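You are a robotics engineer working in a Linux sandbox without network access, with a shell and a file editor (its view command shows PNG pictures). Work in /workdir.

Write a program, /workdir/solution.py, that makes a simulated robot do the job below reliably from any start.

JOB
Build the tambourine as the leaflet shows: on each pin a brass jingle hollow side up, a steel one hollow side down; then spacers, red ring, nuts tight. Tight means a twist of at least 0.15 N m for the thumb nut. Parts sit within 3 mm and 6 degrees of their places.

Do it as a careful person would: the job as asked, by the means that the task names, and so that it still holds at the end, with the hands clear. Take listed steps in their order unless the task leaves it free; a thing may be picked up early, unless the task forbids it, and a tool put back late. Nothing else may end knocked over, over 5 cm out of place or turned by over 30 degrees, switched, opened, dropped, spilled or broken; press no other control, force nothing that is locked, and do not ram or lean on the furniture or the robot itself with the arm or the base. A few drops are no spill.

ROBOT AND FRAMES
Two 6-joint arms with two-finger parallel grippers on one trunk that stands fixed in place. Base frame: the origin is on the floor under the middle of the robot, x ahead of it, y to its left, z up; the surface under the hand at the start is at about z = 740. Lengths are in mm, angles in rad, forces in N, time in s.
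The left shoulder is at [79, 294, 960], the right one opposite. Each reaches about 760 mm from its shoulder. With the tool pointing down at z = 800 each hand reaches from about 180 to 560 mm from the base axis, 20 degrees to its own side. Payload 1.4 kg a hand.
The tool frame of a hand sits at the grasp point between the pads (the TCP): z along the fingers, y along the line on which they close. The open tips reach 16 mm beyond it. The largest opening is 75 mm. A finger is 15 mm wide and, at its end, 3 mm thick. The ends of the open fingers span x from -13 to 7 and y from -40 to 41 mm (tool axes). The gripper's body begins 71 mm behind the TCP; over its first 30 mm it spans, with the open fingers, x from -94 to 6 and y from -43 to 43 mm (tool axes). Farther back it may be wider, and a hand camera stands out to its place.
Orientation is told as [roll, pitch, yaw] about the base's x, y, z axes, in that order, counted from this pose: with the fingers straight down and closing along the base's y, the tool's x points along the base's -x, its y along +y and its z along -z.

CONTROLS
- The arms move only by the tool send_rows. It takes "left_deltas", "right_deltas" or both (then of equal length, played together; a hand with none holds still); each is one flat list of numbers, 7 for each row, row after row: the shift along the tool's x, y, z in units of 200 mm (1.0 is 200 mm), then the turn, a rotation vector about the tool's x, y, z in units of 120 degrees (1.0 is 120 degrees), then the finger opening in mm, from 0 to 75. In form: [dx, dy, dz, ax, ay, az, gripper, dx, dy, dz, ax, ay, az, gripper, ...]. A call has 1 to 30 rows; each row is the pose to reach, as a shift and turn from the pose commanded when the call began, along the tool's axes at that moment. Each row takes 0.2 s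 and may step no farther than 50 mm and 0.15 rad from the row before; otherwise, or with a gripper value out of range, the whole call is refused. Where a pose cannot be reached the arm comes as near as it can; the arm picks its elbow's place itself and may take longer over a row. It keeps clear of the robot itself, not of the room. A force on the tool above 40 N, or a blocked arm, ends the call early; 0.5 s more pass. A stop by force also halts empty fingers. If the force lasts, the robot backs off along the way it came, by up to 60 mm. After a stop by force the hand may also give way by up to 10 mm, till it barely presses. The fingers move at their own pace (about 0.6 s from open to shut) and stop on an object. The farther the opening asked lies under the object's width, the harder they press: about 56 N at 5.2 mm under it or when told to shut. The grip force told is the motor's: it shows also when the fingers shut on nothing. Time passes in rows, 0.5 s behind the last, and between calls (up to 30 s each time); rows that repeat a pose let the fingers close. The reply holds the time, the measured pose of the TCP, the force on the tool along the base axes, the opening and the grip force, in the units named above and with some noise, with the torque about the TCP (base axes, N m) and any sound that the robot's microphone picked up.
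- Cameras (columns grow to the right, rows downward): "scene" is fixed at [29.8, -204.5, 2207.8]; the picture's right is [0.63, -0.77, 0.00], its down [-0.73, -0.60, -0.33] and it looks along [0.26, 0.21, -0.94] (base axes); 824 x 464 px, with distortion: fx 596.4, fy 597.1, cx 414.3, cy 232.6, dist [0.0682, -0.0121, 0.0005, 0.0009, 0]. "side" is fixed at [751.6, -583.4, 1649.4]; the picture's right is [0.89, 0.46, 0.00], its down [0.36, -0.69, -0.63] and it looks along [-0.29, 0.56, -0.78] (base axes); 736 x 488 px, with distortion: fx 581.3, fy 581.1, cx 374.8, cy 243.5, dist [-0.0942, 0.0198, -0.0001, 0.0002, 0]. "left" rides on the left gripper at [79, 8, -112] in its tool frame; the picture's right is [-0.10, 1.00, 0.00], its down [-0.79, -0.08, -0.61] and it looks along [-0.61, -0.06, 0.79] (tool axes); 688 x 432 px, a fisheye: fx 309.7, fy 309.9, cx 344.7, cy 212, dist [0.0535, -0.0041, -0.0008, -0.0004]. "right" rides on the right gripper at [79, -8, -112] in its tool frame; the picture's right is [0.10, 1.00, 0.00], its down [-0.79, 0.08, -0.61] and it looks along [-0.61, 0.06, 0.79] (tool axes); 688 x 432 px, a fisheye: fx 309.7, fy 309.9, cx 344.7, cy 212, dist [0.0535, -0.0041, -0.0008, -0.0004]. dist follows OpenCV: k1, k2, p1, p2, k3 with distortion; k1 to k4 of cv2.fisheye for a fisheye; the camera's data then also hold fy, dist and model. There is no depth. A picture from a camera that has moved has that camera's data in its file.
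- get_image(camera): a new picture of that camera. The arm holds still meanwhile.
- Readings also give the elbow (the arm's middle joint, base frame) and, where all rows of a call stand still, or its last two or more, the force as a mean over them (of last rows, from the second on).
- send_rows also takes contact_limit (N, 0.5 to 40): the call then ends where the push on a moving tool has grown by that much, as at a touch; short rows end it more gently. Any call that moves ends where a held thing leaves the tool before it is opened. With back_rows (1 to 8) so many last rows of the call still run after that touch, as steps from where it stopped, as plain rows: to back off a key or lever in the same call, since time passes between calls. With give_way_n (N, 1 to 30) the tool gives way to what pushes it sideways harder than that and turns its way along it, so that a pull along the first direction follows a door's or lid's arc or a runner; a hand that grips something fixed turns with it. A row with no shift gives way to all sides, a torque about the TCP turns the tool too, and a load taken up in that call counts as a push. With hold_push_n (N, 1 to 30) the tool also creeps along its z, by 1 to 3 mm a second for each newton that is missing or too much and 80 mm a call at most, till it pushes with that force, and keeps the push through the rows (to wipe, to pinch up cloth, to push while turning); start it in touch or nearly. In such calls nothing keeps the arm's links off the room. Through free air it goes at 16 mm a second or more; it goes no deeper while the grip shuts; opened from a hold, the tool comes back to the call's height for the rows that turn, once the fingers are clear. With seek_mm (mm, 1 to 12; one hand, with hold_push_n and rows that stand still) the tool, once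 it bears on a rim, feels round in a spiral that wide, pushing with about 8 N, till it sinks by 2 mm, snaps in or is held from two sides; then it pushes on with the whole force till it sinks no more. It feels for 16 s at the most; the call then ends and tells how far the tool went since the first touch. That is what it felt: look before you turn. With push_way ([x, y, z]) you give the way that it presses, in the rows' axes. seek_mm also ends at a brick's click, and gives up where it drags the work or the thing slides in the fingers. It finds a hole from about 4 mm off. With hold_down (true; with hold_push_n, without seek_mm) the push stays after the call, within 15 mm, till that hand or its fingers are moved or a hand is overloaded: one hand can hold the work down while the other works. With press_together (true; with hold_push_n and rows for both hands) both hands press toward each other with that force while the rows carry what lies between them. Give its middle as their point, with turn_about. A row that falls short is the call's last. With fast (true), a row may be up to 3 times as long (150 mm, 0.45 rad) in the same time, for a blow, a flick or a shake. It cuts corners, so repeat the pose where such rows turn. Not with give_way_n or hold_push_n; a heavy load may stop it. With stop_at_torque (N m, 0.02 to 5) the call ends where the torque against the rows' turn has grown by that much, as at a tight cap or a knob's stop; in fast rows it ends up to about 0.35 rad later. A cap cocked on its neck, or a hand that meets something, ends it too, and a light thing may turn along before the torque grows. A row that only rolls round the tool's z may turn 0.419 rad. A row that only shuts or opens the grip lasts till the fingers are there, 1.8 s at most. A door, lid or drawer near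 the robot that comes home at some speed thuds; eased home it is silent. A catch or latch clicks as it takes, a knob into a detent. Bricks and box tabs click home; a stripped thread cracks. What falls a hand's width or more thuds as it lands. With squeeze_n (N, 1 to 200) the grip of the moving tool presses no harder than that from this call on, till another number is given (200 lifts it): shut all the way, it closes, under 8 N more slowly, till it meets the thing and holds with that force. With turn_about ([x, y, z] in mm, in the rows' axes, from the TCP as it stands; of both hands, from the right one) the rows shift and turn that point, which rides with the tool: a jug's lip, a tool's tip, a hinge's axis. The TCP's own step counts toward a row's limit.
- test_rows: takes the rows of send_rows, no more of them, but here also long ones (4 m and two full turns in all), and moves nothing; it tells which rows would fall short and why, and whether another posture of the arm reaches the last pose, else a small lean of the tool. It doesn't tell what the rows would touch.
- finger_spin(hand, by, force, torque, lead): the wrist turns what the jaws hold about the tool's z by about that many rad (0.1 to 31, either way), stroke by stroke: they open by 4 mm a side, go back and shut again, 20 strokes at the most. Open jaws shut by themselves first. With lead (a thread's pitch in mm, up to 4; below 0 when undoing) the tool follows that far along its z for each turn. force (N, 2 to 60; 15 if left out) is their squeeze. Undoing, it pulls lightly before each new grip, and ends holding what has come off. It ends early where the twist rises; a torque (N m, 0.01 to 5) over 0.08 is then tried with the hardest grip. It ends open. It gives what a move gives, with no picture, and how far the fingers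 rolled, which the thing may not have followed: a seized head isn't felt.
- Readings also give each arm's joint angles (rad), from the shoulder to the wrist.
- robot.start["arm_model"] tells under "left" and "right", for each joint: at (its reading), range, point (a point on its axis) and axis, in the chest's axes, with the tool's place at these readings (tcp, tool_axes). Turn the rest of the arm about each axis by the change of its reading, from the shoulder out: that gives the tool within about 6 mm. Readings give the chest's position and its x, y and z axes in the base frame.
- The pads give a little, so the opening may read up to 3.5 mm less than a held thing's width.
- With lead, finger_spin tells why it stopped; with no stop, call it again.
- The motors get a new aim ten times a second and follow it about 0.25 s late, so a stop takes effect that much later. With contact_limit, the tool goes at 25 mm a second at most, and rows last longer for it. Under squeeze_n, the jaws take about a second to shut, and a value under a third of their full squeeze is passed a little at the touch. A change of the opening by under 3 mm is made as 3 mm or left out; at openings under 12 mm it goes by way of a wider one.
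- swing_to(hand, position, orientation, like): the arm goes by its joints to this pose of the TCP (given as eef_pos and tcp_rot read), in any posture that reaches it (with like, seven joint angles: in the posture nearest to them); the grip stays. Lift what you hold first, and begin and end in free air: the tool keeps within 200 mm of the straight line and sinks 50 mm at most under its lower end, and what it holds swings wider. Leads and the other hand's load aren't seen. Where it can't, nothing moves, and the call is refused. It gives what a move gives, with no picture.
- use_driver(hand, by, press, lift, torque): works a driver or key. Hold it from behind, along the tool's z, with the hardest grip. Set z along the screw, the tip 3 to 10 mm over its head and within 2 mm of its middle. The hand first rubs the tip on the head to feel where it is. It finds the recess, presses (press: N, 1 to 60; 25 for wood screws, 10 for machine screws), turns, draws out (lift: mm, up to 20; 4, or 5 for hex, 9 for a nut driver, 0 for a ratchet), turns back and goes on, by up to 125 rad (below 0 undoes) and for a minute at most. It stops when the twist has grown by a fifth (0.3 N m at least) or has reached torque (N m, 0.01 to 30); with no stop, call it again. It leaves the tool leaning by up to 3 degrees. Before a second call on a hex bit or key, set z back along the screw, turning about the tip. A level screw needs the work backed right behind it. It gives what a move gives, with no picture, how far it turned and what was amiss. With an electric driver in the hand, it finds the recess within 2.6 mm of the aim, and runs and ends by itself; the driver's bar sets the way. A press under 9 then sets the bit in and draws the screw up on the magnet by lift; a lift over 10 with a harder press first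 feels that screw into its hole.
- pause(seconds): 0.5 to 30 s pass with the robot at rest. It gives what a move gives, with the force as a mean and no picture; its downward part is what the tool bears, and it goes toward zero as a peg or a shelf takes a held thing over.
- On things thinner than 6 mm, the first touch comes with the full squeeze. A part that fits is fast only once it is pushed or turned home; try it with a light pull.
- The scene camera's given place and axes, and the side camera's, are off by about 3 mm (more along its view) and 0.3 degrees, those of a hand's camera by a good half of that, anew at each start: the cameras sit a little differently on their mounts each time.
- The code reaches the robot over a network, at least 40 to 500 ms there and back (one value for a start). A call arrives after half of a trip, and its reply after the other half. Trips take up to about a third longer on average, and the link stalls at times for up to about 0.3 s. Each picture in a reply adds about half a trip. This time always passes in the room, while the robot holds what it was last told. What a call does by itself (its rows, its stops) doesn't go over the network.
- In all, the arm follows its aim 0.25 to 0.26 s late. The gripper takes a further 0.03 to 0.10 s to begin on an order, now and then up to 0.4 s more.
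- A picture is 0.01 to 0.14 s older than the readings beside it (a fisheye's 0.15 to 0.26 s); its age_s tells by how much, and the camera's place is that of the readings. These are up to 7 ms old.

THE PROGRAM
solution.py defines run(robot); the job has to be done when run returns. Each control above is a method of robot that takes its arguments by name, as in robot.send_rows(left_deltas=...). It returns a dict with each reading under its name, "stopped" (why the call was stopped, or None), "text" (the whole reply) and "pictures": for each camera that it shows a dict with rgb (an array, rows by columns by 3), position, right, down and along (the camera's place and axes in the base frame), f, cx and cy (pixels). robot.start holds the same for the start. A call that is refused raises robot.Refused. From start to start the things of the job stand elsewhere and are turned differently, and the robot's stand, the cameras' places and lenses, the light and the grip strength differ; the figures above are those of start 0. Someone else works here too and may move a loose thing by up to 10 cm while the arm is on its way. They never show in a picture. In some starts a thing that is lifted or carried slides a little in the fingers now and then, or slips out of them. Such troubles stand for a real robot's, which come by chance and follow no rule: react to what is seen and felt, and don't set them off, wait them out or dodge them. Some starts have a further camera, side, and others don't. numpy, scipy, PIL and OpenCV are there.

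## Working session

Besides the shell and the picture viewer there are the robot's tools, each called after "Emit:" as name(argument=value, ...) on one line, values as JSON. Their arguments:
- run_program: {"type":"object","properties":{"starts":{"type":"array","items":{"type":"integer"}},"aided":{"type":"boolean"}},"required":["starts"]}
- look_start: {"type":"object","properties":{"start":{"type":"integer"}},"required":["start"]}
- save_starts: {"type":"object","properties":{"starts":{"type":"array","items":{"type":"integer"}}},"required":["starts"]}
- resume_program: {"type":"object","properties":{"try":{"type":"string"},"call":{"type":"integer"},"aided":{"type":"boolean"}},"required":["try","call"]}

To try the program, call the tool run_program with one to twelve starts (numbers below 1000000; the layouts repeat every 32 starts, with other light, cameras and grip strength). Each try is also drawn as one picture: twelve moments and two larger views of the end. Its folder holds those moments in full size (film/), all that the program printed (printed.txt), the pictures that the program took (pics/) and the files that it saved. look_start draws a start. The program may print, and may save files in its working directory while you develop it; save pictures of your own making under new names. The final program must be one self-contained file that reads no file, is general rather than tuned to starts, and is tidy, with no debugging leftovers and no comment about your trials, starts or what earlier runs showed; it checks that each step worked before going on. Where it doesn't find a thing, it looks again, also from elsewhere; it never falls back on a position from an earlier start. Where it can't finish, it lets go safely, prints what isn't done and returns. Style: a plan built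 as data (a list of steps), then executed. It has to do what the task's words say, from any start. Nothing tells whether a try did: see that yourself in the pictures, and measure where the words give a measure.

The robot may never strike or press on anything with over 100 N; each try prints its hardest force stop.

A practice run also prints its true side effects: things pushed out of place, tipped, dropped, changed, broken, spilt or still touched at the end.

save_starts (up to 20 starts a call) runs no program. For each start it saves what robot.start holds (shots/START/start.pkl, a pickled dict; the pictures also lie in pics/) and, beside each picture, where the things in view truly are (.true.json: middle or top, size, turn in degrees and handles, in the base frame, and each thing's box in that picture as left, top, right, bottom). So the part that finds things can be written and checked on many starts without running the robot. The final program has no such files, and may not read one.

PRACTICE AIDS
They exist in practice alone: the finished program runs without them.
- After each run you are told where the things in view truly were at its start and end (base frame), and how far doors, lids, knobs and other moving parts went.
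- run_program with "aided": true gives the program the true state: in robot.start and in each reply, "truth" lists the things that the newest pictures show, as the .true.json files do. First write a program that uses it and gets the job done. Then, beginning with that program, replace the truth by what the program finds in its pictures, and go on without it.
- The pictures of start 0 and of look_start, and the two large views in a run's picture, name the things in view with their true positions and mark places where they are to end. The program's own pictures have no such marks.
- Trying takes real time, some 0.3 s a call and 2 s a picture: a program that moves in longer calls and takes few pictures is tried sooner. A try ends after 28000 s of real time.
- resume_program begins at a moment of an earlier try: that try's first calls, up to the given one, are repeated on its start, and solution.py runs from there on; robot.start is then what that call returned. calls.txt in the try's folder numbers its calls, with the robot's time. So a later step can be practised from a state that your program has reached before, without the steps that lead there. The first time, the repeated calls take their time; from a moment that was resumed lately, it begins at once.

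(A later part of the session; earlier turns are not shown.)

```bash
cd /workdir && cat src/50_bench.py
```

```text
# ------------------------------------------------------------------ knowing where everything lies

MIDDLE = np.array([500.0, 50.0, TABLE])
SURE = {"pin ring": 0.45, "red ring": 0.4, "brass jingle": 0.4, "steel jingle": 0.55, "spacer": 0.55, "nut": 0.62}
ROUGH = [0.06, 0.06, 0.06, 20, 20, 20]
FLAT = [0.003, 0.003, 0.03, 5, 5, 0.7]


def level(pose):
    """The pose of a ring laid flat on the table."""
    return Pose(at_height(pose.t, TABLE), turn(pose.yaw * UP))


def turned_like(pose, yaw, period):
    """The pose turned about its axis by whole periods to come nearest to this yaw."""
    pose.R = pose.R @ turn((yaw + wrap(pose.yaw - yaw, period) - pose.yaw) * UP)
    return pose


class Bench:
    """The two arms and what their cameras and the fixed ones know of the work top."""

    def __init__(self, robot):
        self.robot = robot
        self.left, self.right = Arm(robot, "left"), Arm(robot, "right")
        self.cameras = [name for name in ("scene", "side") if name in robot.start["pictures"]]
        self.loose = {kind: [] for kind in LOOKS}
        self.views, self.landmarks = [], {}
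        self.ring, self.capped = None, False
        self.fitted = [[] for _ in range(9)]

    def park(self, arm):
        side = np.sign(arm.shoulder[1])
        place = np.array([210, 420 * side, 960])
        if norm(arm.pose()[0] - place) > 40:
            arm.travel(place, attitude(0.5 * side, 0), settle=0)

    def note(self, view, centre=MIDDLE, reach=750.0, kinds=LOOKS):
        """Add the loose things that a picture shows to those known."""
        for kind in kinds:
            for place, _ in spot(view, kind, centre, reach, SURE[kind]):
                built_in = self.ring and "ring" not in kind and abs(gap(place, self.ring.t) - BOLT_CIRCLE) < 18
                if not built_in:
                    self.forget(kind, place)
                    self.loose[kind].append(place)
        self.views = self.views[-7:] + [view]

    def forget(self, kind, place):
        apart = 150 if "ring" in kind else 30
        self.loose[kind] = [known for known in self.loose[kind] if gap(known, place) > apart]

    def overview(self):
        """Look over the whole top with the fixed cameras, the arms out of their way."""
        for arm in (self.left, self.right):
            self.park(arm)
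        self.loose, self.views = {kind: [] for kind in LOOKS}, []
        for camera in self.cameras[::-1]:
            reply = self.robot.get_image(camera=camera)
            view = View(reply["pictures"][camera])
            for arm in (self.left, self.right):
                p, R, joints, _ = arm.chain.frames(arm.q)
                hand = p - 90 * R[:, 2]
                for a, b, size in ((*joints[1:3], 45), (*joints[2:4], 45), (joints[3], hand, 70),
                                   (hand, p, 55), (hand, p + R @ arm.mount[0], 30)):
                    corners = size * np.array(list(itertools.product((1, -1), repeat=3)))
                    view.cover(view.free, np.vstack([a + corners, b + corners]), 1)
            self.note(view)
        say("overview", {k: np.round(v)[:, :2].tolist() for k, v in self.loose.items() if v})  # DEV

    def look_down(self, arm, place, height=930.0):
        """A picture of a place from high up, from as near as the hand can come."""
        way = place - arm.shoulder
        for radius in np.arange(min(norm(way[:2]) + 10, 560), 150, -30):
            for lean in (0, 0.2, 0.4):
                p, R = at_height(arm.shoulder + radius * ray(bearing(way)), height), attitude(bearing(way), lean)
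                q = arm.joints_for(p, R, margin=0.08)
                if q is not None and arm.crowding(q, 75, []) < 3:
                    arm.travel(p, R)
                    return arm.look()
        raise Trouble(f"the {arm.side} hand cannot look at {np.round(place)}")

    def sweep(self, arm, enough):
        """Search the arm's side of the top with its own camera till enough is found."""
        side = np.sign(arm.shoulder[1])
        for x, y in ((300, 300), (330, 80), (310, 520), (520, 450), (560, 250), (500, 50)):
            if enough():
                return
            place = np.array([x, y * side, TABLE])
            self.note(self.look_down(arm, place), place, 260.0)

    def find(self, arm, kind):
        """The nearest loose thing of a kind; if none is known it is looked for."""
        if not self.loose[kind]:
            self.overview()
            self.sweep(arm, lambda: self.loose[kind])
        if not self.loose[kind]:
            raise Trouble(f"no loose {kind} is to be seen")
        return min(self.loose[kind], key=lambda place: gap(place, arm.shoulder))

    def obstacles(self, around, skip=None):
        """Upright cylinders (x, y, radius, top) for what stands near a place, but for the thing at `skip`."""
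        found = []
        for kind, places in self.loose.items():
            for place in places:
                if kind in PARTS:
                    found.append((*place[:2], PARTS[kind].radius, TABLE + PARTS[kind].stored + PARTS[kind].half))
                elif skip is None or gap(place, skip) > 30:
                    found += [(*point[:2], 12, TABLE + RING_HEIGHT)
                              for point in place + BOLT_CIRCLE * ray(np.arange(24) * np.pi / 12)]
        if self.ring and (skip is None or gap(self.ring.t, skip) > 30):
            found += [(*self.ring.post(index, 0)[:2], 5, TABLE + (STUD_TOP if index in STUDS else PIN_TOP))
                      for index in range(9)]
        return [one for one in found if gap(one, around) < 200 and (skip is None or gap(one, skip) > 12)]

    def room(self, ignore=()):
        """Grid points of the top and the width of bare mat round each; the discs in `ignore` count as bare."""
        bare = 0
        for view in self.views:
            mat, free, points = plan_view(view, view.colours["mat"], np.array([400, 200]), TABLE + 4, 400, 4.0)
            steep = norm(points - view.p, axis=2) < 1.8 * (view.p[2] - TABLE)
            bare = bare | ((mat * free > 0.4) & steep)
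        bare = cv2.medianBlur(bare.astype(np.uint8), 3)
        for x, y, radius, _ in self.obstacles(np.array([350, 150])) + self.obstacles(np.array([350, 400])):
            bare[np.hypot(points[..., 0] - x, points[..., 1] - y) < radius] = 0
        for place, radius in ignore:
            bare[norm(points[..., :2] - place[:2], axis=2) < radius] = 1
        return points, 4 * cv2.distanceTransform(bare, cv2.DIST_L2, 5)

    def ring_model(self):
        """Outline, colour test and marks by which the tambourine shows at this stage."""
        bare = 23.0 if any(self.fitted[index] for index in PINS) else 14.0
        posts = [index for index in (STUDS if self.capped else range(9)) if "nut" not in self.fitted[index]]
        hidden = [(BOLT_CIRCLE * ray(index * POST_STEP) + (PARTS[kind].seat + PARTS[kind].half) * UP,
                   PARTS[kind].radius + 3) for index in range(9) for kind in self.fitted[index]]
        if self.capped:
            top = RED_SEAT + RING_HEIGHT
            return (ring_outline(RED_SEAT, top, [disc for disc in hidden if disc[0][2] > top]), red_edge,
                    lambda view, pose: post_marks(view, pose, posts) + hole_marks(view, pose, PINS, top))
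        return ring_outline(hidden=hidden), black_edge, lambda view, pose: post_marks(view, pose, posts, bare)

    def see_ring(self, view):
        """The tambourine's pose in a hand's picture, if it is about where it was."""
        outline, test, marks = self.ring_model()
        pose = fit(view, outline, test, self.ring, FLAT, (9, 5, 3, 2, 2), extra=marks)
        found = len(marks(view, pose))
        say("    ring", round(pose.share, 2), pose.count, found, pose.t - self.ring.t, turn_of(pose.R @ self.ring.R.T) * 57.3)  # DEV
        if pose.share < 0.55 or pose.count < 20 or found < 1:
            return None
        self.ring = level(pose)
        return pose

    def sight(self, view, kind, near, spread):
        """A ring's pose in a hand's picture, wherever it lies near a place, and how sure its turn is."""
        built = kind == "pin ring"
        outline, test, marks = self.ring_model() if built else (ring_outline(0.0), red_edge, hole_marks)
        for place, _ in spot(view, "red ring" if built and self.capped else kind, near, 140.0, 0.12)[:2]:
            pose = fit(view, ring_outline() if built and not self.capped else outline, test, Pose(place), spread,
                       (22, 14, 8, 4, 3))
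            if built:
                pose, sure = turn_to_posts(view, pose, STUDS if self.capped else range(9),
                                           23.0 if any(self.fitted) else 14.0)
                pose, sure = turned_like(pose, self.ring.yaw if self.ring else 0, 3 * POST_STEP), sure / 14
            else:
                pose, sure = turn_to_holes(view, pose)
                sure /= 1.25
            pose = fit(view, outline, test, pose, spread, (3, 2, 2), extra=marks)
            say("  sight", kind, round(pose.share, 2), pose.count, round(sure, 1), pose.t, turn_of(pose.R)[:2] * 57.3, round(np.degrees(pose.yaw), 1))  # DEV
            if pose.share > 0.55 and pose.count > 45:
                return pose, sure
        return None, 0.0

    def viewpoints(self, arm, centre):
        """Varied poses from which the hand's camera sees much of a ring."""
        rim = centre + BOLT_CIRCLE * ray(np.arange(18) * np.pi / 9)
        facing, poses = bearing(centre - arm.shoulder), []
        for turned, lean, height in ((0, 0, 880), (1.1, 0, 825), (-1.1, 0, 825), (0, 0.55, 830), (0.6, 0.3, 860),
                                     (-0.6, 0.3, 860), (0, 0, 820)):
            options = []
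            for back, more in itertools.product(range(-60, 300, 30), (0, 0.2, 0.4)):
                R = attitude(facing + turned, lean + more)
                p = at_height(centre - back * ray(facing) + 30 * ray(facing + turned), height)
                q = arm.joints_for(p, R, margin=0.12)
                if q is not None and arm.crowding(q, 75, []) < 3:
                    options.append((arm.would_see(rim, p, R).sum() - gap(p, centre) / 40 - 5 * more, back, more, p, R))
            if options and max(options)[0] > 4:
                poses.append(max(options)[3:])
        return poses

    def study(self, arm, kind, count, spread):
        """Look at a ring from several sides, which gives both its pose and the arm's true geometry."""
        place = self.ring.t if kind == "pin ring" and self.ring else self.find(arm, kind)
        name, pose, votes = len(self.landmarks), None, []
        for p, R in self.viewpoints(arm, place):
            arm.approach(p, R, grip=75)
            view = arm.look()
            seen, sure = self.sight(view, kind, place, ROUGH)
            if seen is None or sure < 0.6:
                continue
            if pose and len(votes) > 1 and gap(seen.t, pose.t) > 12:
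                self.ring = None if kind == "pin ring" and not any(self.fitted) else self.ring
                raise Trouble(f"the {kind} was moved")
            self.landmarks.setdefault(name, (Pose(place if gap(place, seen.t) < 35 else level(seen).t, level(seen).R), spread))
            votes.append((seen.yaw, sure))
            arm.sightings.append((name, view, turned_like(seen, self.landmarks[name][0].yaw, POST_STEP)))
            pose = arm.calibrate(self.landmarks)[name]
            if len(votes) == count:
                break
        if len(votes) < 2:
            self.loose[kind] = []
            raise Trouble(f"the {kind} is not where it was seen")
        pose = max((Pose(pose.t, pose.R @ turn(k * POST_STEP * UP)) for k in (0, 1, -1)), key=lambda trial: sum(
            sure for yaw, sure in votes if abs(wrap(yaw - trial.yaw, 3 * POST_STEP)) < POST_STEP / 2))
        say("studied", arm.side, kind, pose.t, np.degrees(pose.yaw), arm.zero * 1000, np.sqrt((arm.residual ** 2).mean(0)))  # DEV
        return pose
```

```bash
cd /workdir && cat src/60_job.py
```

```text
# ------------------------------------------------------------------------------- handling small parts

PAD = np.array([-1.0, 0.0, 10.0])  # the point between the fingertips at which parts are held
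LEANS = np.arange(0, 0.99, 0.06)
WIDE, NARROW = (8, 5, 3, 2, 2), (4, 2, 2)


def tip_drop(R):
    """How far the lowest corner of the fingertips lies below the point at which parts are held."""
    return max(-R[2] @ (np.array([x, 0, 17]) - PAD) for x in (-5, 7))


def jaws_for(part):
    return min(2 * part.radius + 24, 70)


def lean_of(R):
    return np.arccos(np.clip(abs(R[2, 2]), 0, 1))


def within(frame, pose):
    """A pose told in the frame (position, axes)."""
    return Pose(frame[1].T @ (pose.t - frame[0]), frame[1].T @ pose.R)


def carried(frame, pose):
    """The base frame's pose of what has this pose in the frame (position, axes)."""
    return Pose(frame[0] + frame[1] @ pose.t, frame[1] @ pose.R)


def see_part(view, kind, prior, spread, reaches, eye=False, start=None):
    marks = (lambda view, pose: eye_marks(view, pose, EYES[kind])) if eye and kind in EYES else None
    return fit(view, part_outline(kind), EDGES[kind], prior, spread, reaches, start, marks)


class Handwork(Bench):
    """Taking, putting down and threading jingles, spacers and nuts."""

    def __init__(self, robot):
        super().__init__(robot)
        self.depth_error = {kind: 0.0 for kind in PARTS}

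    def other(self, arm):
        return self.left if arm is self.right else self.right

    def pad_place(self, origin, R):
        """Where the hand holds a part whose origin is there, its fingertips clear of the mat or the board."""
        floor = TABLE + (BOARD + 2 if origin[2] > TABLE + BOARD + 4 else 3.5)
        return at_height(origin, max(origin[2], floor + tip_drop(R)))

    def grasp_attitude(self, arm, origin, lean, opening):
        """The best attitude with this lean for taking or putting down a part, or None."""
        facing, around, options = bearing(origin - arm.shoulder), self.obstacles(origin, origin), []
        for turned in np.arange(-1.8, 1.81, 0.2):
            R = attitude(facing + turned, lean)
            q = arm.at_ease(self.pad_place(origin, R) - R @ PAD, R, 0.12)
            if q is not None:
                options.append((arm.crowding(q, opening, around) + abs(turned), turned, R))
        return min(options)[2] if options and min(options)[0] < 14 else None

    def post_attitude(self, arm, kind, index, lean):
        """The best attitude with this lean for putting a part on a post, or None."""
        part = PARTS[kind]
        origin = self.ring.post(index, part.tip - part.mouth)
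        rim = self.ring.t + BOLT_CIRCLE * ray(np.arange(36) * np.pi / 18) + RING_HEIGHT * UP
        worth = np.exp(-norm(rim - origin, axis=1) / 120)
        facing, around, options = bearing(origin - arm.shoulder), self.obstacles(origin, origin), []
        for turned in np.arange(-1.8, 1.81, 0.15):
            R = attitude(facing + turned, lean)
            p = origin - R @ PAD
            q = arm.at_ease(p - 10 * UP, R, 0.2)
            if q is not None:
                roll = norm(np.linalg.pinv(arm.rates(q, PAD)[:, FINE])[2, :2])
                cost = (arm.crowding(q, 2 * part.radius + 10, around) + 60 * roll
                        - 0.5 * worth @ arm.would_see(rim, p + 20 * UP, R))
                options += [(cost, turned, R)] if roll < 0.05 else []
        return min(options)[2] if options and min(options)[0] < 8 else None

    def least_lean(self, arm, kind, place, index=None):
        """The most upright attitude for taking a part that also serves for putting it on a post, or None."""
        part = PARTS[kind]
        for lean in LEANS:
            R = self.grasp_attitude(arm, at_height(place, TABLE + part.stored), lean, jaws_for(part))
            if R is not None and (index is None or self.post_attitude(arm, kind, index, lean) is not None):
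                return R
        return None

    def fetch(self, arm, kind, place, index=None):
        """Pick up the part that lies near a place."""
        part = PARTS[kind]
        opening, origin = jaws_for(part), at_height(place, TABLE + part.stored)
        self.park(self.other(arm))
        for _ in range(4):
            R = self.least_lean(arm, kind, origin, index)
            if R is None:
                raise Trouble(f"the {kind} at {np.round(place)} is out of reach")
            arm.follow(arm.route(arm.upward(arm.reach(self.pad_place(origin, R) - R @ PAD, R), 35)[-1]), grip=75)
            view = arm.look()
            self.forget(kind, place)
            self.note(view, origin, 130.0, [kind])
            near = [known for known in self.loose[kind] if gap(known, origin) < 130]
            if not near:
                raise Trouble(f"the {kind} is not where it was seen")
            place = min(near, key=lambda known: gap(known, origin))
            seen = see_part(view, kind, Pose(at_height(place, origin[2])), [0.01, 0.01, 0.01, 4, 4, 1.0], WIDE)
            t = truth_of(view, kind, origin)  # DEV
            say("  fetch", arm.side, kind, np.round(place[:2]), "lean", round(lean_of(R), 2), round(seen.share, 2), seen.count, seen.t - at_height(place, origin[2]), t and seen.t - t["centre"])  # DEV
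            moved, origin = gap(place, origin), seen.t if seen.share > 0.4 else at_height(place, origin[2])
            if moved < 20:
                break
        for slack in (2.0, 2.4, 2.8, 3.2):
            arm.approach(self.pad_place(origin, R) - R @ PAD, R, grip=opening)
            seen = see_part(arm.look(), kind, Pose(origin), [0.01, 0.01, 0.01, 2, 2, 1.5], WIDE)
            say("  around", round(seen.share, 2), seen.count, seen.t - origin, arm.point(PAD) - self.pad_place(seen.t, R))  # DEV
            if seen.share < 0.35:
                arm.rise(30, 10)
                raise Trouble(f"the {kind} does not show between the fingers")
            origin = seen.t
            if np.abs(arm.point(PAD) - self.pad_place(origin, R)).max() < slack:
                break
        held = within(arm.pose(), Pose(origin))
        arm.set_grip(0, squeeze_n=40)
        say("  closed", arm.opening, held.t)  # DEV
        if abs(arm.opening - 2 * part.radius + 1) > 3:
            arm.set_grip(opening)
            arm.rise(30, 10)
            raise Trouble(f"the fingers missed the {kind}")
        arm.held = kind, Pose(held.t * [1, 0, 1], held.R)
        self.forget(kind, place)
        arm.rise(16, 6)

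    def let_go(self, arm, by=12.0):
        """Open the fingers a little and draw the hand away upward."""
        arm.shift(np.zeros(6), hold=0)
        arm.set_grip(arm.opening + by, 4)
        arm.held = None
        arm.rise(30, 10)

    def free_place(self, near, keep_off=()):
        """A bare place for a small part, close to a place, where the left hand reaches straight down."""
        points, room = self.room()
        cost = norm(points[..., :2] - near[:2], axis=2) + 20 * np.clip(50 - room, 0, None)
        cost += 20 * np.clip(norm(points[..., :2] - self.left.shoulder[:2], axis=2) - 430, 0, None)
        cost += 20 * np.clip(300 - points[..., 0], 0, None) + 20 * np.clip(points[..., 1] - 520, 0, None)
        for centre in keep_off:
            cost += 20 * np.clip(165 - norm(points[..., :2] - centre[:2], axis=2), 0, None)
        return at_height(points[np.unravel_index(cost.argmin(), cost.shape)], TABLE)

    def put_down(self, arm, place):
        """Stand the small part that the hand holds on the mat."""
        kind, held = arm.held
        origin = at_height(place, TABLE + PARTS[kind].fallen)
        R = self.grasp_attitude(arm, origin, lean_of(held.R), 2 * PARTS[kind].radius + 12)
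        if R is None:
            raise Trouble(f"the {kind} cannot be put down at {np.round(place)}")
        arm.approach(origin + 5 * UP - R @ held.t, R)
        arm.dip(held.t, origin[2] - 2)
        self.loose[kind].append(at_height(arm.point(held.t), TABLE))
        self.let_go(arm)

    def see_held(self, arm, view, wide=False):
        """Bring the held part's pose in the hand up to date from a picture; it may have slid or turned."""
        kind, held = arm.held
        part, R, prior = PARTS[kind], view.tool[1], carried(view.tool, held)
        seen = see_part(view, kind, prior, [0.03, 0.03, 0.01, 1.2, 1.2, 1.2], WIDE if wide else NARROW, True)
        if seen.share < 0.6 or norm(seen.t - prior.t) > 2.5:
            for slide, tilt in itertools.product((0, -4, 4, -8, 8), (0, -0.3, 0.3)):
                start = Pose(prior.t + slide * view.R[:, 1], turn(tilt * R[:, 1]) @ prior.R)
                trial = see_part(view, kind, start, [0.06, 0.06, 0.01, 3, 3, 3], WIDE, True)
                if trial.share > seen.share + 0.08 and abs(within(view.tool, trial).t[1]) < 2.5:
                    seen = trial
        arm.held = kind, within(view.tool, seen)
        say("    held", round(seen.share, 2), seen.count, arm.held[1].t, turn_of(seen.R)[:2] * 57.3)  # DEV
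        if seen.share < 0.4:
            arm.held = kind, held
            raise Trouble(f"the {kind} does not show between the fingers")
        view.cover(view.free, seen.place(np.vstack([
            (part.radius + 1) * ray(np.arange(12) * np.pi / 6) + z * UP for z in (-part.half - 1, part.half + 2)])), 2)
        return seen

    def measure(self, arm, index, wide=False):
        """From one picture: the held part's mouth (tool frame), the post's tip, and the line of sight."""
        view = arm.look()
        kind, seen = arm.held[0], self.see_held(arm, view, wide)
        ring = self.see_ring(view)
        if ring is None:
            raise Trouble("the tambourine is not where it was")
        mouth = seen.place(PARTS[kind].mouth * UP)
        sight = (mouth - view.p) / norm(mouth - view.p)
        a, b = truth_of(view, kind, mouth), truth_of(view, "pin ring", mouth)  # DEV
        record(arm=arm.side, kind=kind, index=index, call=CALLS[0], p=view.p, R=view.R, tool=view.tool, opening=arm.opening, seen=seen, ring=ring, fitted=[list(f) for f in self.fitted], a=a, b=b, capped=self.capped)  # DEV
        if a and b and gap(a["centre"], mouth) < 20:  # DEV
            e = (seen.t - ring.post(index, 0)) - (np.array(a["centre"]) - at_height(b["centre"], 740) - (self.ring.post(index, 0) - self.ring.t))  # DEV
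            h = ray(bearing(sight))  # DEV
            say("    TRUTH", kind, np.array([e @ h, e @ np.cross(UP, h), e[2]]), round(np.degrees(np.arccos(-sight[2]))))  # DEV
        p, R = view.tool
        return R.T @ (mouth + self.depth_error[kind] * sight - p), ring.post(index, PARTS[kind].tip), sight

    def hover(self, arm, index):
        """Hold the part level over a post, so that the wrist alone can line it up. Gives what measure does."""
        kind, held = arm.held
        part = PARTS[kind]
        R = self.post_attitude(arm, kind, index, lean_of(held.R))
        if R is None:
            raise Trouble(f"post {index} is out of reach")
        mouth, tip = held.place(part.mouth * UP), self.ring.post(index, part.tip)
        for _ in range(4):
            touch = arm.reach(tip - R @ mouth, R)
            arm.approach(*arm.pose(touch + SHOULDER * 22 / arm.rates(touch, mouth)[2, 1]), drop=15)
            mouth, tip, sight = self.measure(arm, index, True)
            axis = R @ arm.held[1].R[:, 2]
            say("   hover", (arm.swing_onto(mouth, tip) - arm.q)[FINE] * 1000, arm.point(mouth) - tip)  # DEV
            if axis[2] < np.cos(0.09):
                R = turn(np.cross(axis, UP)) @ R
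            elif (np.abs(arm.swing_onto(mouth, tip) - arm.q)[4:] < [0.04, 0.18]).all():
                break
        return mouth, tip, sight

    def thread(self, arm, index):
        """Bring the held part's hole over the tip of a post and down onto it, feeling about if it bears on it."""
        kind = arm.held[0]
        mouth, tip, sight = self.hover(arm, index)
        ahead = ray(bearing(sight))
        aside = np.cross(UP, ahead)
        for forth, across in ((0, 0), (0, 0), (-1.6, 0), (1.6, 0), (-3.2, 0), (3.2, 0), (0, 1.3), (0, -1.3)):
            arm.line_up(mouth, tip + forth * ahead + across * aside)
            for push in (8, 12):
                arm.dip(mouth, tip[2] - push)
                depth = tip[2] - arm.point(mouth)[2]
                e = arm.point(mouth) - tip  # DEV
                say("   dip", push, np.array([e @ ahead, e @ aside, e[2]]), arm.force)  # DEV
                if not 1.2 < depth < 4.5:
                    break
            mouth, tip, sight = self.measure(arm, index)
            offset = arm.point(mouth) - tip
            say("   contact", np.array([offset @ ahead, offset @ aside, offset[2]]))  # DEV
            if depth >= 4.5 and offset[2] < -2.5 and abs(offset @ aside) < 2 and abs(offset @ ahead) < 4:
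                return
            if abs(depth) < 3 and abs(offset[2] / sight[2]) < 4:
                mouth = mouth - offset[2] / sight[2] * arm.pose()[1].T @ sight
                self.depth_error[kind] -= 0.5 * offset[2] * sight[2]
            arm.dip(mouth, tip[2] + 12, relax=True)
        raise Trouble(f"the {kind} does not go onto post {index}")

    def is_seated(self, arm, kind, index):
        """Whether a picture from the hand shows the part in its place on the post."""
        arm.rise(10, settle=3)
        view = arm.look()
        seat = Pose(self.ring.post(index, PARTS[kind].seat))
        seen = see_part(view, kind, seat, [0.05, 0.05, 0.01, 3, 3, 1.5], WIDE)
        t = truth_of(view, kind, seat.t)  # DEV
        say("  seated", kind, index, round(seen.share, 2), seen.count, seen.t - seat.t, turn_of(seen.R)[:2] * 57.3, t and (t["centre"], t["tilt"], t["foot_top_z"]))  # DEV
        return seen.share > 0.4 and norm(seen.t - seat.t) < 6

    def take_for(self, kind, index):
        """Pick up a part for a post, with the hand that has to lean less for it."""
        options = []
        for arm in (self.right, self.left) if "jingle" in kind else (self.left,):
            place = self.find(arm, kind)
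            R = self.least_lean(arm, kind, place, index)
            if R is not None:
                options.append((lean_of(R) + 0.15 * len(options), arm.side, arm, place))
        if not options:
            raise Trouble(f"no {kind} is within reach")
        arm, place = min(options)[2:]
        self.fetch(arm, kind, place, index)
        return arm

    def slip_on(self, kind, index):
        """Put a jingle or a spacer on a post."""
        arm = self.right if self.right.held else self.left if self.left.held else self.take_for(kind, index)
        self.thread(arm, index)
        if kind == "spacer":
            p, R = arm.pose()
            arm.move(p - 12 * UP, R, 4, settle=1)
        self.let_go(arm)
        if not self.is_seated(arm, kind, index):
            raise Trouble(f"the {kind} is not on post {index}")
        self.fitted[index].append(kind)
```

```bash
cd /workdir && cat src/70_rings.py dev/xc.py dev/x5.py dev/sum.sh dev/c3.py dev/st.py dev/pp.py dev/lib.py
```

```text
# ------------------------------------------------------------------------------ handling the two rings

HOME = np.array([345.0, 20.0, TABLE])  # where both hands reach every post of the ring
BETWEEN_POSTS = (np.arange(9) + 0.5) * POST_STEP
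HOLES = BOLT_CIRCLE * ray(np.array(STUDS) * POST_STEP)


def hand_for(held, pose):
    """The tool's pose at which what it holds has this pose."""
    R = pose.R @ held.R.T
    return pose.t - R @ held.t, R


class Ringwork(Handwork):
    """Moving the rings, and putting the red one on."""

    def ring_grips(self, pose):
        """Ways of holding a ring by its wall (its pose in the left hand), the easiest first."""
        arm, around, options = self.left, self.obstacles(pose.t, pose.t), []
        for angle, side in itertools.product(BETWEEN_POSTS, (1, -1)):
            for lean in LEANS[::2]:
                R = attitude(pose.yaw + angle + side * np.pi / 2, lean)
                p = pose.place(BOLT_CIRCLE * ray(angle) + (2 + tip_drop(R)) * UP) - R @ PAD
                q = arm.at_ease(p, R, 0.12)
                if q is not None:
                    options.append((arm.crowding(q, 46, around) + 8 * lean + 0.5 * abs(q[5]), within((p, R), pose)))
                    break
        return [grip for cost, grip in sorted(options, key=lambda option: option[0]) if cost < 20]

    def lift_ring(self, kind, pose, grip):
        """Take a ring by its wall and lift it."""
        arm = self.left
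        outline, test, marks = self.ring_model() if kind == "pin ring" else (ring_outline(0.0), red_edge, hole_marks)
        p, R = hand_for(grip, pose)
        arm.follow(arm.route(arm.upward(arm.reach(p, R), 45)[-1]), grip=75)
        seen = fit(arm.look(), outline, test, pose, [0.005, 0.005, 0.03, 6, 6, 2], (12, 6, 3, 2, 2), extra=marks)
        say("  lift", kind, round(seen.share, 2), seen.count, seen.t - pose.t, "lean", round(lean_of(R), 2))  # DEV
        if seen.share < 0.55 or seen.count < 30:
            raise Trouble(f"the {kind} is not where it was")
        pose = Pose(seen.t, level(seen).R)
        p, R = hand_for(grip, pose)
        for _ in range(3):
            arm.approach(p + UP, R, grip=48)
            if np.abs(arm.pose()[0] - p - UP).max() < 2:
                break
        held = within(arm.pose(), pose)
        arm.set_grip(0, squeeze_n=200)
        say("  closed", arm.opening)  # DEV
        if abs(arm.opening - RING_OUT + RING_IN + 1) > 3:
            self.let_go(arm, 30)
            raise Trouble(f"the fingers missed the {kind}")
        arm.held = kind, held
        self.forget(kind, pose.t)
        arm.rise(18, 6)

    def clear_place(self, pose, dislike):
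        """The least disliked place to which a ring can be moved; small parts that lie there are put aside."""
        small = [(kind, place) for kind in ("spacer", "nut") for place in self.loose[kind]]
        points, room = self.room([(pose.t, 125)] + [(place, 30) for _, place in small])
        cost = dislike(points) + 10 * np.clip(122 - room, 0, None)
        for _, place in small:
            cost += 25 * (norm(points[..., :2] - place[:2], axis=2) < 135)
        home = at_height(points[np.unravel_index(cost.argmin(), cost.shape)], TABLE)
        say("home", home, cost.min())  # DEV
        for kind, place in small:
            if gap(place, home) < 135:
                self.fetch(self.left, kind, place)
                self.put_down(self.left, self.free_place(place, [home, pose.t, self.ring.t]))
        return home

    def carry_ring(self, kind, pose, home):
        """Move a ring to a bare place, one stud or wide hole pointing ahead if it can be; gives its new pose."""
        arm = self.left
        for grip in self.ring_grips(pose):
            options = []
            for twist in np.arange(-3, 3.1, 0.15):
                goal = Pose(home, turn(twist * UP) @ pose.R)
                q = arm.at_ease(*hand_for(grip, goal), 0.2)
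                if q is not None:
                    askew = abs(wrap(goal.yaw - 0.2, 3 * POST_STEP))
                    options.append((arm.crowding(q, 40, self.obstacles(home, pose.t)) + abs(twist) + 6 * askew,
                                    twist, goal))
            if options and min(options)[0] < 9:
                break
        else:
            raise Trouble(f"the {kind} is out of reach")
        self.lift_ring(kind, pose, grip)
        grip = arm.held[1]
        p, R = hand_for(grip, min(options)[2])
        arm.approach(p + 6 * UP, R, learn=False)
        arm.dip(np.zeros(3), p[2] - 3)
        pose = level(carried(arm.pose(), grip))
        self.let_go(arm, 22)
        return pose

    def learn_ring(self):
        self.overview()
        self.ring = self.study(self.left, "pin ring", 4, 6.0)
        self.loose["pin ring"] = []

    def bring_ring_home(self):
        """Move the pin ring to where both hands reach its posts."""
        self.note(self.look_down(self.left, HOME + [0, 90, 0]), HOME, 300.0, ["spacer", "nut"])
        home = self.clear_place(self.ring, lambda points: norm((points - HOME)[..., :2] * [1.0, 0.8], axis=2)
                                + 10 * np.clip(HOME[0] - 5 - points[..., 0], 0, None))
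        self.ring = self.carry_ring("pin ring", self.ring, home)

    def learn_arm(self, side):
        arm = self.left if side == "left" else self.right
        self.park(self.other(arm))
        self.ring = self.study(arm, "pin ring", 7, 4.0 if side == "left" else 1.5)

    def capping_turn(self, grip):
        """With the red ring held so: (cost, number of posts by which to turn it onto the studs), or None."""
        arm, options = self.left, []
        rim = self.ring.t + BOLT_CIRCLE * ray(np.arange(18) * np.pi / 9) + RED_SEAT * UP
        for posts in STUDS:
            p, R = hand_for(grip, Pose(self.ring.t + STUD_TOP * UP, self.ring.R @ turn(posts * POST_STEP * UP)))
            q = arm.at_ease(p, R, 0.2)
            if q is not None:
                options.append((arm.crowding(q, 40, []) - arm.would_see(rim, p, R).sum(), posts))
        return min(options) if options and min(options)[0] < 0 else None

    def take_red_ring(self):
        """Pick up the red ring with the hand upright; if it lies too far off for that, bring it nearer first."""
        arm = self.left
        self.park(self.right)
        for _ in range(2):
            pose = self.study(arm, "red ring", 3, 6.0)
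            grips = [(self.capping_turn(grip), grip) for grip in self.ring_grips(pose) if lean_of(grip.R) < 0.3]
            grips = [(how[0] + 10 * lean_of(grip.R), grip) for how, grip in grips if how]
            if grips:
                return self.lift_ring("red ring", pose, min(grips, key=lambda option: option[0])[1])
            self.overview()
            home = self.clear_place(pose, lambda points: (
                0.3 * norm(points - pose.t, axis=2) + 3 * np.clip(330 - points[..., 0], 0, None)
                + 3 * np.clip(norm((points - arm.shoulder)[..., :2], axis=2) - 430, 0, None)
                + 10 * np.clip(235 - norm(points - self.ring.t, axis=2), 0, None)))
            self.loose["red ring"] = [self.carry_ring("red ring", pose, home).t]
        raise Trouble("the red ring cannot be taken upright")

    def measure_rings(self):
        """From one picture: the red ring's pose in the hand, and the studs' tips in the order of its wide holes."""
        arm = self.left
        view = arm.look()
        red = fit(view, ring_outline(0.0), red_edge, carried(view.tool, arm.held[1]), [0.05, 0.05, 0.05, 4, 4, 4],
                  (16, 9, 5, 3, 2, 2), extra=hole_marks)
        say("    red", round(red.share, 2), red.count, len(hole_marks(view, red)), within(view.tool, red).t - arm.held[1].t, turn_of(within(view.tool, red).R @ arm.held[1].R.T) * 57.3, "tilt", red.R[:2, 2] * 57.3)  # DEV
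        if red.share < 0.6 or red.count < 50:
            raise Trouble("the red ring does not show in the hand")
        arm.held = "red ring", within(view.tool, red)
        for angle in np.arange(24) * np.pi / 12:
            view.cover(view.free, red.place(np.array([
                r * ray(angle + more) + z * UP for r in (RING_IN, RING_OUT + 1) for more in (0, np.pi / 12)
                for z in (0, RING_HEIGHT)])), 2)
        ring = self.see_ring(view)
        a, b = truth_of(view, "top ring", red.t), truth_of(view, "pin ring", red.t)  # DEV
        record(arm=arm.side, kind="red ring", call=CALLS[0], p=view.p, R=view.R, tool=view.tool, opening=arm.opening, seen=red, ring=ring, fitted=[list(f) for f in self.fitted], a=a, b=b, capped=False)  # DEV
        if ring is None:
            raise Trouble("the tambourine is not where it was")
        if a and b:  # DEV
            say("    TRUTH red", red.place(5 * UP) - ring.place(23.5 * UP) - (np.array(a["centre"]) - b["centre"]), round(np.degrees(wrap(red.yaw - ring.yaw - np.radians(a["yaw"] - b["yaw"]), 3 * POST_STEP)), 1), a["tilt"])  # DEV
        return ring.R @ turn(np.round(wrap(red.yaw - ring.yaw) / (3 * POST_STEP)) * 3 * POST_STEP * UP), ring.t

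    def cap(self):
        """Put the red ring on, its wide holes over the studs."""
        arm = self.left
        if not arm.held:
            self.take_red_ring()
        how = self.capping_turn(arm.held[1])
        if how is None:
            raise Trouble("the red ring cannot be held over the studs")
        below = Pose(self.ring.t, self.ring.R @ turn(how[1] * POST_STEP * UP))
        for attempt in range(14):
            touch = arm.reach(*hand_for(arm.held[1], Pose(below.place(STUD_TOP * UP), below.R)))
            lift = (16 if attempt else 30) / arm.rates(touch, arm.held[1].t)[2, 1]
            arm.approach(*arm.pose(touch + SHOULDER * lift), drop=15)
            below = Pose(*self.measure_rings()[::-1])
            holes, tips = arm.held[1].place(HOLES), below.place(HOLES + STUD_TOP * UP)
            q = arm.swing_onto(holes, tips)
            misses = arm.point(holes, q) - tips
            say("   hover", (q - arm.q)[FINE] * 1000, misses.ravel())  # DEV
            if norm(misses[:, :2], axis=1).max() > 0.55 + 0.04 * attempt or np.abs(misses[:, 2]).max() > 2:
                continue
            arm.line_up(holes, tips)
            say("   lined", (arm.point(holes, arm.swing_onto(holes, tips, [1])) - tips).ravel())  # DEV
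            arm.dip(arm.held[1].t, tips[:, 2].mean() - 9)
            below = Pose(*self.measure_rings()[::-1])
            misses = arm.point(arm.held[1].place(HOLES)) - below.place(HOLES + STUD_TOP * UP)
            say("   dipped", misses.ravel(), arm.force)  # DEV
            if misses[:, 2].max() < -2.5 and norm(misses[:, :2], axis=1).max() < 2:
                break
            arm.dip(arm.held[1].t, tips[:, 2].mean() + 14, relax=True)
        else:
            raise Trouble("the red ring does not go onto the studs")
        arm.move(*hand_for(arm.held[1], Pose(below.place((RED_SEAT - 2) * UP), below.R)), 3)
        below = Pose(*self.measure_rings()[::-1])  # DEV
        say("   lowered", (arm.point(arm.held[1].place(HOLES)) - below.place(HOLES)).ravel(), arm.force)  # DEV
        self.let_go(arm, 20)
        self.capped = True


class Job(Ringwork):
    pass

import pickle,traceback,copy,os
LOG=open('log.txt','w'); CLOCK=[0]; CALLS=[0]; RECORDS=[]
def say(*a): print(f'{CLOCK[0]:.0f}',*a,file=LOG,flush=True)
np.set_printoptions(precision=1,suppress=True,linewidth=200)
def plain(x): return dict(t=x.t,R=x.R) if isinstance(x,Pose) else x
def record(**k):
    RECORDS.append({a:plain(b) for a,b in k.items()}); pickle.dump(RECORDS,open('records.pkl','wb'))
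def truth_of(v,name,near):
    c=[t for t in (v.truth or []) if t['name']==name]
    return min(c,key=lambda t:gap(t['centre'],near)) if c else None
class Counting:
    def __init__(s,r): s.r=r; s.start=r.start; s.Refused=r.Refused
    def __getattr__(s,n):
        f=getattr(s.r,n)
        def g(*a,**k):
            CALLS[0]+=1
            return f(*a,**k)
        return g
def freeze(x):
    if isinstance(x,Counting): return ('ROBOT',)
    if isinstance(x,(Pose,View,Chain,Arm,Bench)):
        d=dict(x.__dict__)
        if isinstance(x,View):
            d.pop('colours',None); d['image']=d['image'].astype(np.uint8); d['free']=d['free'].astype(np.uint8); d['matness']=d['matness'].astype(np.float16)
        if isinstance(x,Arm):
            def bare(v):
                v=copy.copy(v); v.image=v.free=v.matness=np.zeros(1); return v
            d['sightings']=[(n,bare(v),p) for n,v,p in x.sightings]
        return ('OBJ',type(x).__name__,freeze(d))
    if isinstance(x,dict): return {k:freeze(v) for k,v in x.items()}
    if isinstance(x,list): return [freeze(v) for v in x]
    if isinstance(x,tuple): return ('TUP',[freeze(v) for v in x])
    return x
def thaw(x,robot):
    if isinstance(x,tuple):
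        if x[0]=='ROBOT': return robot
        if x[0]=='TUP': return tuple(thaw(v,robot) for v in x[1])
        o=object.__new__(globals()[x[1]]); o.__dict__.update(thaw(x[2],robot))
        if x[1]=='View':
            for k in('image','free','matness'): setattr(o,k,getattr(o,k).astype(np.float32))
            if o.image.ndim==3: o.colours=colours(o)
        return o
    if isinstance(x,dict): return {k:thaw(v,robot) for k,v in x.items()}
    if isinstance(x,list): return [thaw(v,robot) for v in x]
    return x
def save(J,name):
    pickle.dump((CALLS[0],freeze(J)),open(f'state_{name}.pkl','wb')); say('SAVED',name,'call',CALLS[0])
def load(robot,path):
    CALLS[0],f=pickle.load(open(path,'rb')); return thaw(f,robot)
def attempt(f,*a,n=3):
    for k in range(n):
        say('STEP',f.__name__,a,k,'call',CALLS[0])
        try: return f(*a) or True
        except Trouble as e: say('TROUBLE',e)
def run(robot):
    J=Job(Counting(robot))
    attempt(J.learn_ring); attempt(J.bring_ring_home); attempt(J.learn_arm,'left'); attempt(J.learn_arm,'right')
    save(J,'home')
    pins=sorted(PINS,key=lambda i:-gap(J.ring.post(i,0),J.right.shoulder))
    for kind in('brass jingle','steel jingle'):
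        for i in pins:
            if not attempt(J.slip_on,kind,i,n=2): return
        save(J,kind[:5])
    for i in STUDS:
        if not attempt(J.slip_on,'spacer',i,n=2): return
    save(J,'spacers')
    if not attempt(J.cap,n=2): return
    save(J,'cap')
    J.overview()
#!/bin/sh
grep -E "STEP|TROUBLE|TRUTH|dip|contact|fetch|home|SAVED|ADRIFT" runs/$1/log.txt | cut -c1-${2:-130}
exec(open('/workdir/dev/st.py').read())
def links(ch,q):
    R=np.eye(3); out=[R]
    for i in range(6): R=R@turn(ch.axes[i]*(q[i]-ch.rest[i])); out.append(R)
    return out
def cal(a,S,places,link=None,zs=0.1,mode=''):
    slack = np.diag([0.0015, 0.0015, 0.004, 0.8, 0.8, 0.4]) ** 2
    W=[np.linalg.cholesky(np.linalg.inv(np.linalg.inv(p.weight+1e-4*np.eye(6))+slack)).T for _,_,p in S]
    L=[a.chain.load(v.q) for _,v,_ in S]; names=list(places)
    sp=np.r_[[.008,.008,.008,.08,.08,.08],0.35*a.FLEX,[1.2]*3,[.003]*3,np.ravel([[places[n][1]]*2+[.1] for n in names]),[30]*3]
    def un(x):
        v=x*sp; fl=a.FLEX+v[6:12]; m=a.told_mount[0]+v[12:15],turn(v[15:18])@a.told_mount[1]
        pl={n:Pose(places[n][0].t+[*k[:2],0],turn(k[2]*UP)@places[n][0].R) for n,k in zip(names,v[18:-3].reshape(-1,3))}
        return v[:6]-.5*fl*np.mean(L,0),fl,m,pl,v[-3:]
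    def f(x):
        z,fl,m,pl,e=un(x); o=[x]
        for (n,v,p),w,l in zip(S,W,L):
            q=v.q+z+fl*l; tp,R=a.chain.pose(q)
            if link is not None: tp=tp+links(a.chain,q)[link]@e
            into=v.R@(R@m[1]).T; t=v.p+into@(pl[n].t-tp-R@m[0])
            o.append(w@np.r_[turn_of(into@pl[n].R@p.R.T),t-p.t])
        return np.concatenate(o)
    s=least_squares(f,np.zeros(len(sp))); a.zero,a.flex,a.mount,pl,e=un(s.x); r=s.fun[len(sp):].reshape(-1,6)
    print(a.side,link,'cost',round(s.cost),'zero',(a.true(S[-1][1].q)-S[-1][1].q)*1000,'e',e,'tcp off at start',a.pose(a.chain.rest)[0]+e-a.chain.tcp,'start',a.chain.tcp,'work',np.mean([a.pose(v.q)[0]+e-a.chain.pose(v.q)[0] for _,v,_ in S],0),'flex',a.flex[1:5]*1000)

for run,t0,t1 in (('018_start4',(522,24),(301,30)),('017_start29',(565,192),(361,181)),('018_start28',(450,118),(341,15)),('017_start28',(450,118),(342,14)),('016_start1',(561,-21),(339,29))):
    J=load(None,f'runs/{run}/state_home.pkl'); LM=J.landmarks; print(run); ks=sorted(LM)
    cal(J.left,J.left.sightings,{ks[0]:(Pose([*t0,740],LM[ks[0]][0].R),.7),ks[1]:(Pose([*t1,740],LM[ks[1]][0].R),.7)},0)
    cal(J.right,J.right.sightings,{ks[2]:(Pose([*t1,740],LM[ks[2]][0].R),.7)},0)
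exec(open('/workdir/dev/lib.py').read())
import os; os.chdir('/tmp'); exec(open('/workdir/dev/xc.py').read()); os.chdir('/workdir')
def say(*a): print(*a)
np.set_printoptions(precision=1,suppress=True,linewidth=200)
exec(open('/workdir/dev/lib.py').read())
# pp.py run time... : montage of the pictures taken nearest to these clock times
run=sys.argv[1]; C=[(int(l.split()[0]),float(l.split()[1])) for l in open(f'/workdir/runs/{run}/calls.txt') if 'get_image' in l]
ims=[]
for t in sys.argv[2:]:
    c=min(C,key=lambda c:abs(c[1]-float(t))); f=picpath(run,c[0]); print(c,f); ims.append(cv2.resize(gam(cv2.imread(f)),(688,432)))
if len(ims)%2: ims.append(0*ims[0])
cv2.imwrite('/tmp/a.png',np.vstack([np.hstack(ims[k:k+2]) for k in range(0,len(ims),2)]))
import glob,pickle,sys,json
_g=globals()
for f in sorted(glob.glob('/workdir/src/*.py')): exec(compile(open(f).read(),f,'exec'),_g)
np.set_printoptions(precision=2,suppress=True,linewidth=200)
def loadpic(path):
    d=json.load(open(path.replace('.png','.json'))); d['rgb']=cv2.imread(path)[...,::-1].copy(); return d
def nominal_mount(side):
    y=1 if side=='left' else -1
    al=np.array([-0.6095,-0.0592*y,0.7906]); ri=np.array([-0.0975*y,0.9952,0]); al/=norm(al); ri-=al*(ri@al); ri/=norm(ri)
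    return np.array([79.3,8.*y,-112]),np.array([ri,np.cross(al,ri),al]).T
def gam(im): return (255*(np.clip(im,0,255)/255.)**0.7).astype(np.uint8)
def overlay(v,outline,test,f,sc=2,box=None,reach=2):
    pts,al,ou,w=outline((v.p-f.t)@f.R); px,n,found,seen=find_edges(v,f.place(pts),al@f.R.T,ou@f.R.T,reach,test); u=v.pixels(f.place(pts))
    im=cv2.resize(gam(v.image[...,::-1]),None,fx=sc,fy=sc,interpolation=cv2.INTER_CUBIC); im=np.ascontiguousarray(im)
    for a,b,nn,g,s,ww in zip(u,px,n,found,seen,w):
        if not (g or s): continue
        q=tuple(np.round((a+.5)*sc-.5).astype(int).tolist()); m=(b-a)@nn
        cv2.circle(im,q,1,((0,255,255) if ww>.5 else (255,255,0)) if g else (0,0,255),-1)
        if g: cv2.line(im,q,tuple(np.round((a+.5)*sc-.5+nn*m*15).astype(int).tolist()),(255,0,255),1)
    return im
def rough_ring(v,near,reach):
    m,fr,P=plan_view(v,np.clip(1-np.abs(v.matness)/0.6,0,1)*2-.4,near,748,120+reach,2.)
    g=radii(120,2.); K=((g>76)&(g<98))*1.; K-=((g>55)&(g<120)&(K==0))*.3
    S=cv2.filter2D(m*fr,-1,K)[60:-60,60:-60]; return P[60:-60,60:-60][np.unravel_index(S.argmax(),S.shape)]
def dot(im,v,P,sc,col=(0,0,255),r=2):
    for u in np.atleast_2d(v.pixels(np.array(P))): cv2.circle(im,tuple(np.round((u+.5)*sc-.5).astype(int).tolist()),r,col,-1)
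def handview(path,op):
    side='left' if 'left' in path else 'right'; v=View(loadpic(path)); mp,mR=nominal_mount(side); R=v.R@mR.T; p=v.p-R@mp; v.tool=p,R
    for b in gripper_bodies(op): v.cover(v.free,b@R.T+p,5)
    return v

def picpath(run,call):
    calls=[int(l.split()[0]) for l in open(f'/workdir/runs/{run}/calls.txt') if 'get_image' in l]
    pics=sorted((f for f in glob.glob(f'/workdir/runs/{run}/pics/*.png') if int(f.split('/')[-1].split('_')[0])>0),key=lambda f:int(f.split('/')[-1].split('_')[0]))
    return pics[len(pics)-len(calls)+calls.index(call)]
```

```bash
cd /workdir; python dev/c3.py 2>&1 | cut -c1-260
```

```text
018_start4
left 0 cost 57 zero [   2.5   -5.4    3.  -147.4   -2.6   64.6] e [-32.6   8.7   0.3] tcp off at start [ -5.1 -14.6  -1.4] start [322.1  86.3 959.5] work [ -9.5 -16.2   0.9] flex [0.3 1.5 5.4 6.3]
right 0 cost 13 zero [ -0.1   4.8  -2.2 -10.6  -4.3 -18. ] e [-0.5  0.3 -2.4] tcp off at start [ 2.1 -1.2 -3.4] start [ 299.9 -547.2  958.8] work [ 0.6  2.  -3.4] flex [ 1.1  2.1 13.3 10.3]
017_start29
left 0 cost 97 zero [  6.9 -10.8  15.4 -23.9  15.4  43.3] e [0.5 2.7 0.2] tcp off at start [ 1.1  2.  -1.1] start [210.2 513.7 989.7] work [ 0.4  1.4 -0. ] flex [ 0.4  1.6 11.1  6.7]
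right 0 cost 22 zero [-0.2  3.6  7.  75.5 35.5  8.6] e [14.6  5.4 -2.6] tcp off at start [-4.6  6.4  1.3] start [ 297.4 -400.7  953.2] work [  8.8 -14.8  -9.6] flex [1.2 2.1 8.4 6.7]
018_start28
left 0 cost 80 zero [  5.2  -1.8  10.  -29.7  -0.7  16.1] e [-0.9  4.3  0.7] tcp off at start [ 2.5  0.6 -1.9] start [353.2 173.5 957.6] work [-0.2  0.5 -0.7] flex [ 0.6  2.  10.4  6.1]
right 0 cost 12 zero [  0.2   1.4   5.3 -40.3  32.9 -11.3] e [-8.6  2.9  1. ] tcp off at start [-4.6 -6.1 -0.2] start [ 263.4 -461.1 1015. ] work [0.1 3.8 0.2] flex [ 0.8  1.9 14.1  8. ]
017_start28
left 0 cost 83 zero [  4.   -2.4  11.8 -29.2  -0.1  16.7] e [-0.3  3.8  1. ] tcp off at start [ 2.7  0.7 -1.7] start [353.2 173.5 957.6] work [ 0.2  0.7 -0.5] flex [0.7 1.8 9.  5.7]
right 0 cost 15 zero [  0.3   1.2   6.3 -41.5  33.   -8.1] e [-7.9  3.4  1.2] tcp off at start [-4.  -5.6 -0.2] start [ 263.4 -461.1 1015. ] work [0.6 4.3 0.3] flex [ 0.8  1.9 14.6  7.4]
016_start1
left 0 cost 54 zero [ -5.    0.2   0.2 -30.  -18.9  28.8] e [-4.9  3.6 -2. ] tcp off at start [ 2.3  2.7 -3.4] start [296.6 399.5 956. ] work [-1.6 -2.  -2.3] flex [0.4 1.3 8.3 7.5]
right 0 cost 23 zero [ -0.    4.9   4.1 -20.5  -9.3  -0.2] e [-1.5 -1.8 -0.9] tcp off at start [ 2.   0.1 -2.4] start [ 345.3 -259.4  957.3] work [-1.   1.2 -2.7] flex [1.3 1.9 9.6 9. ]
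```

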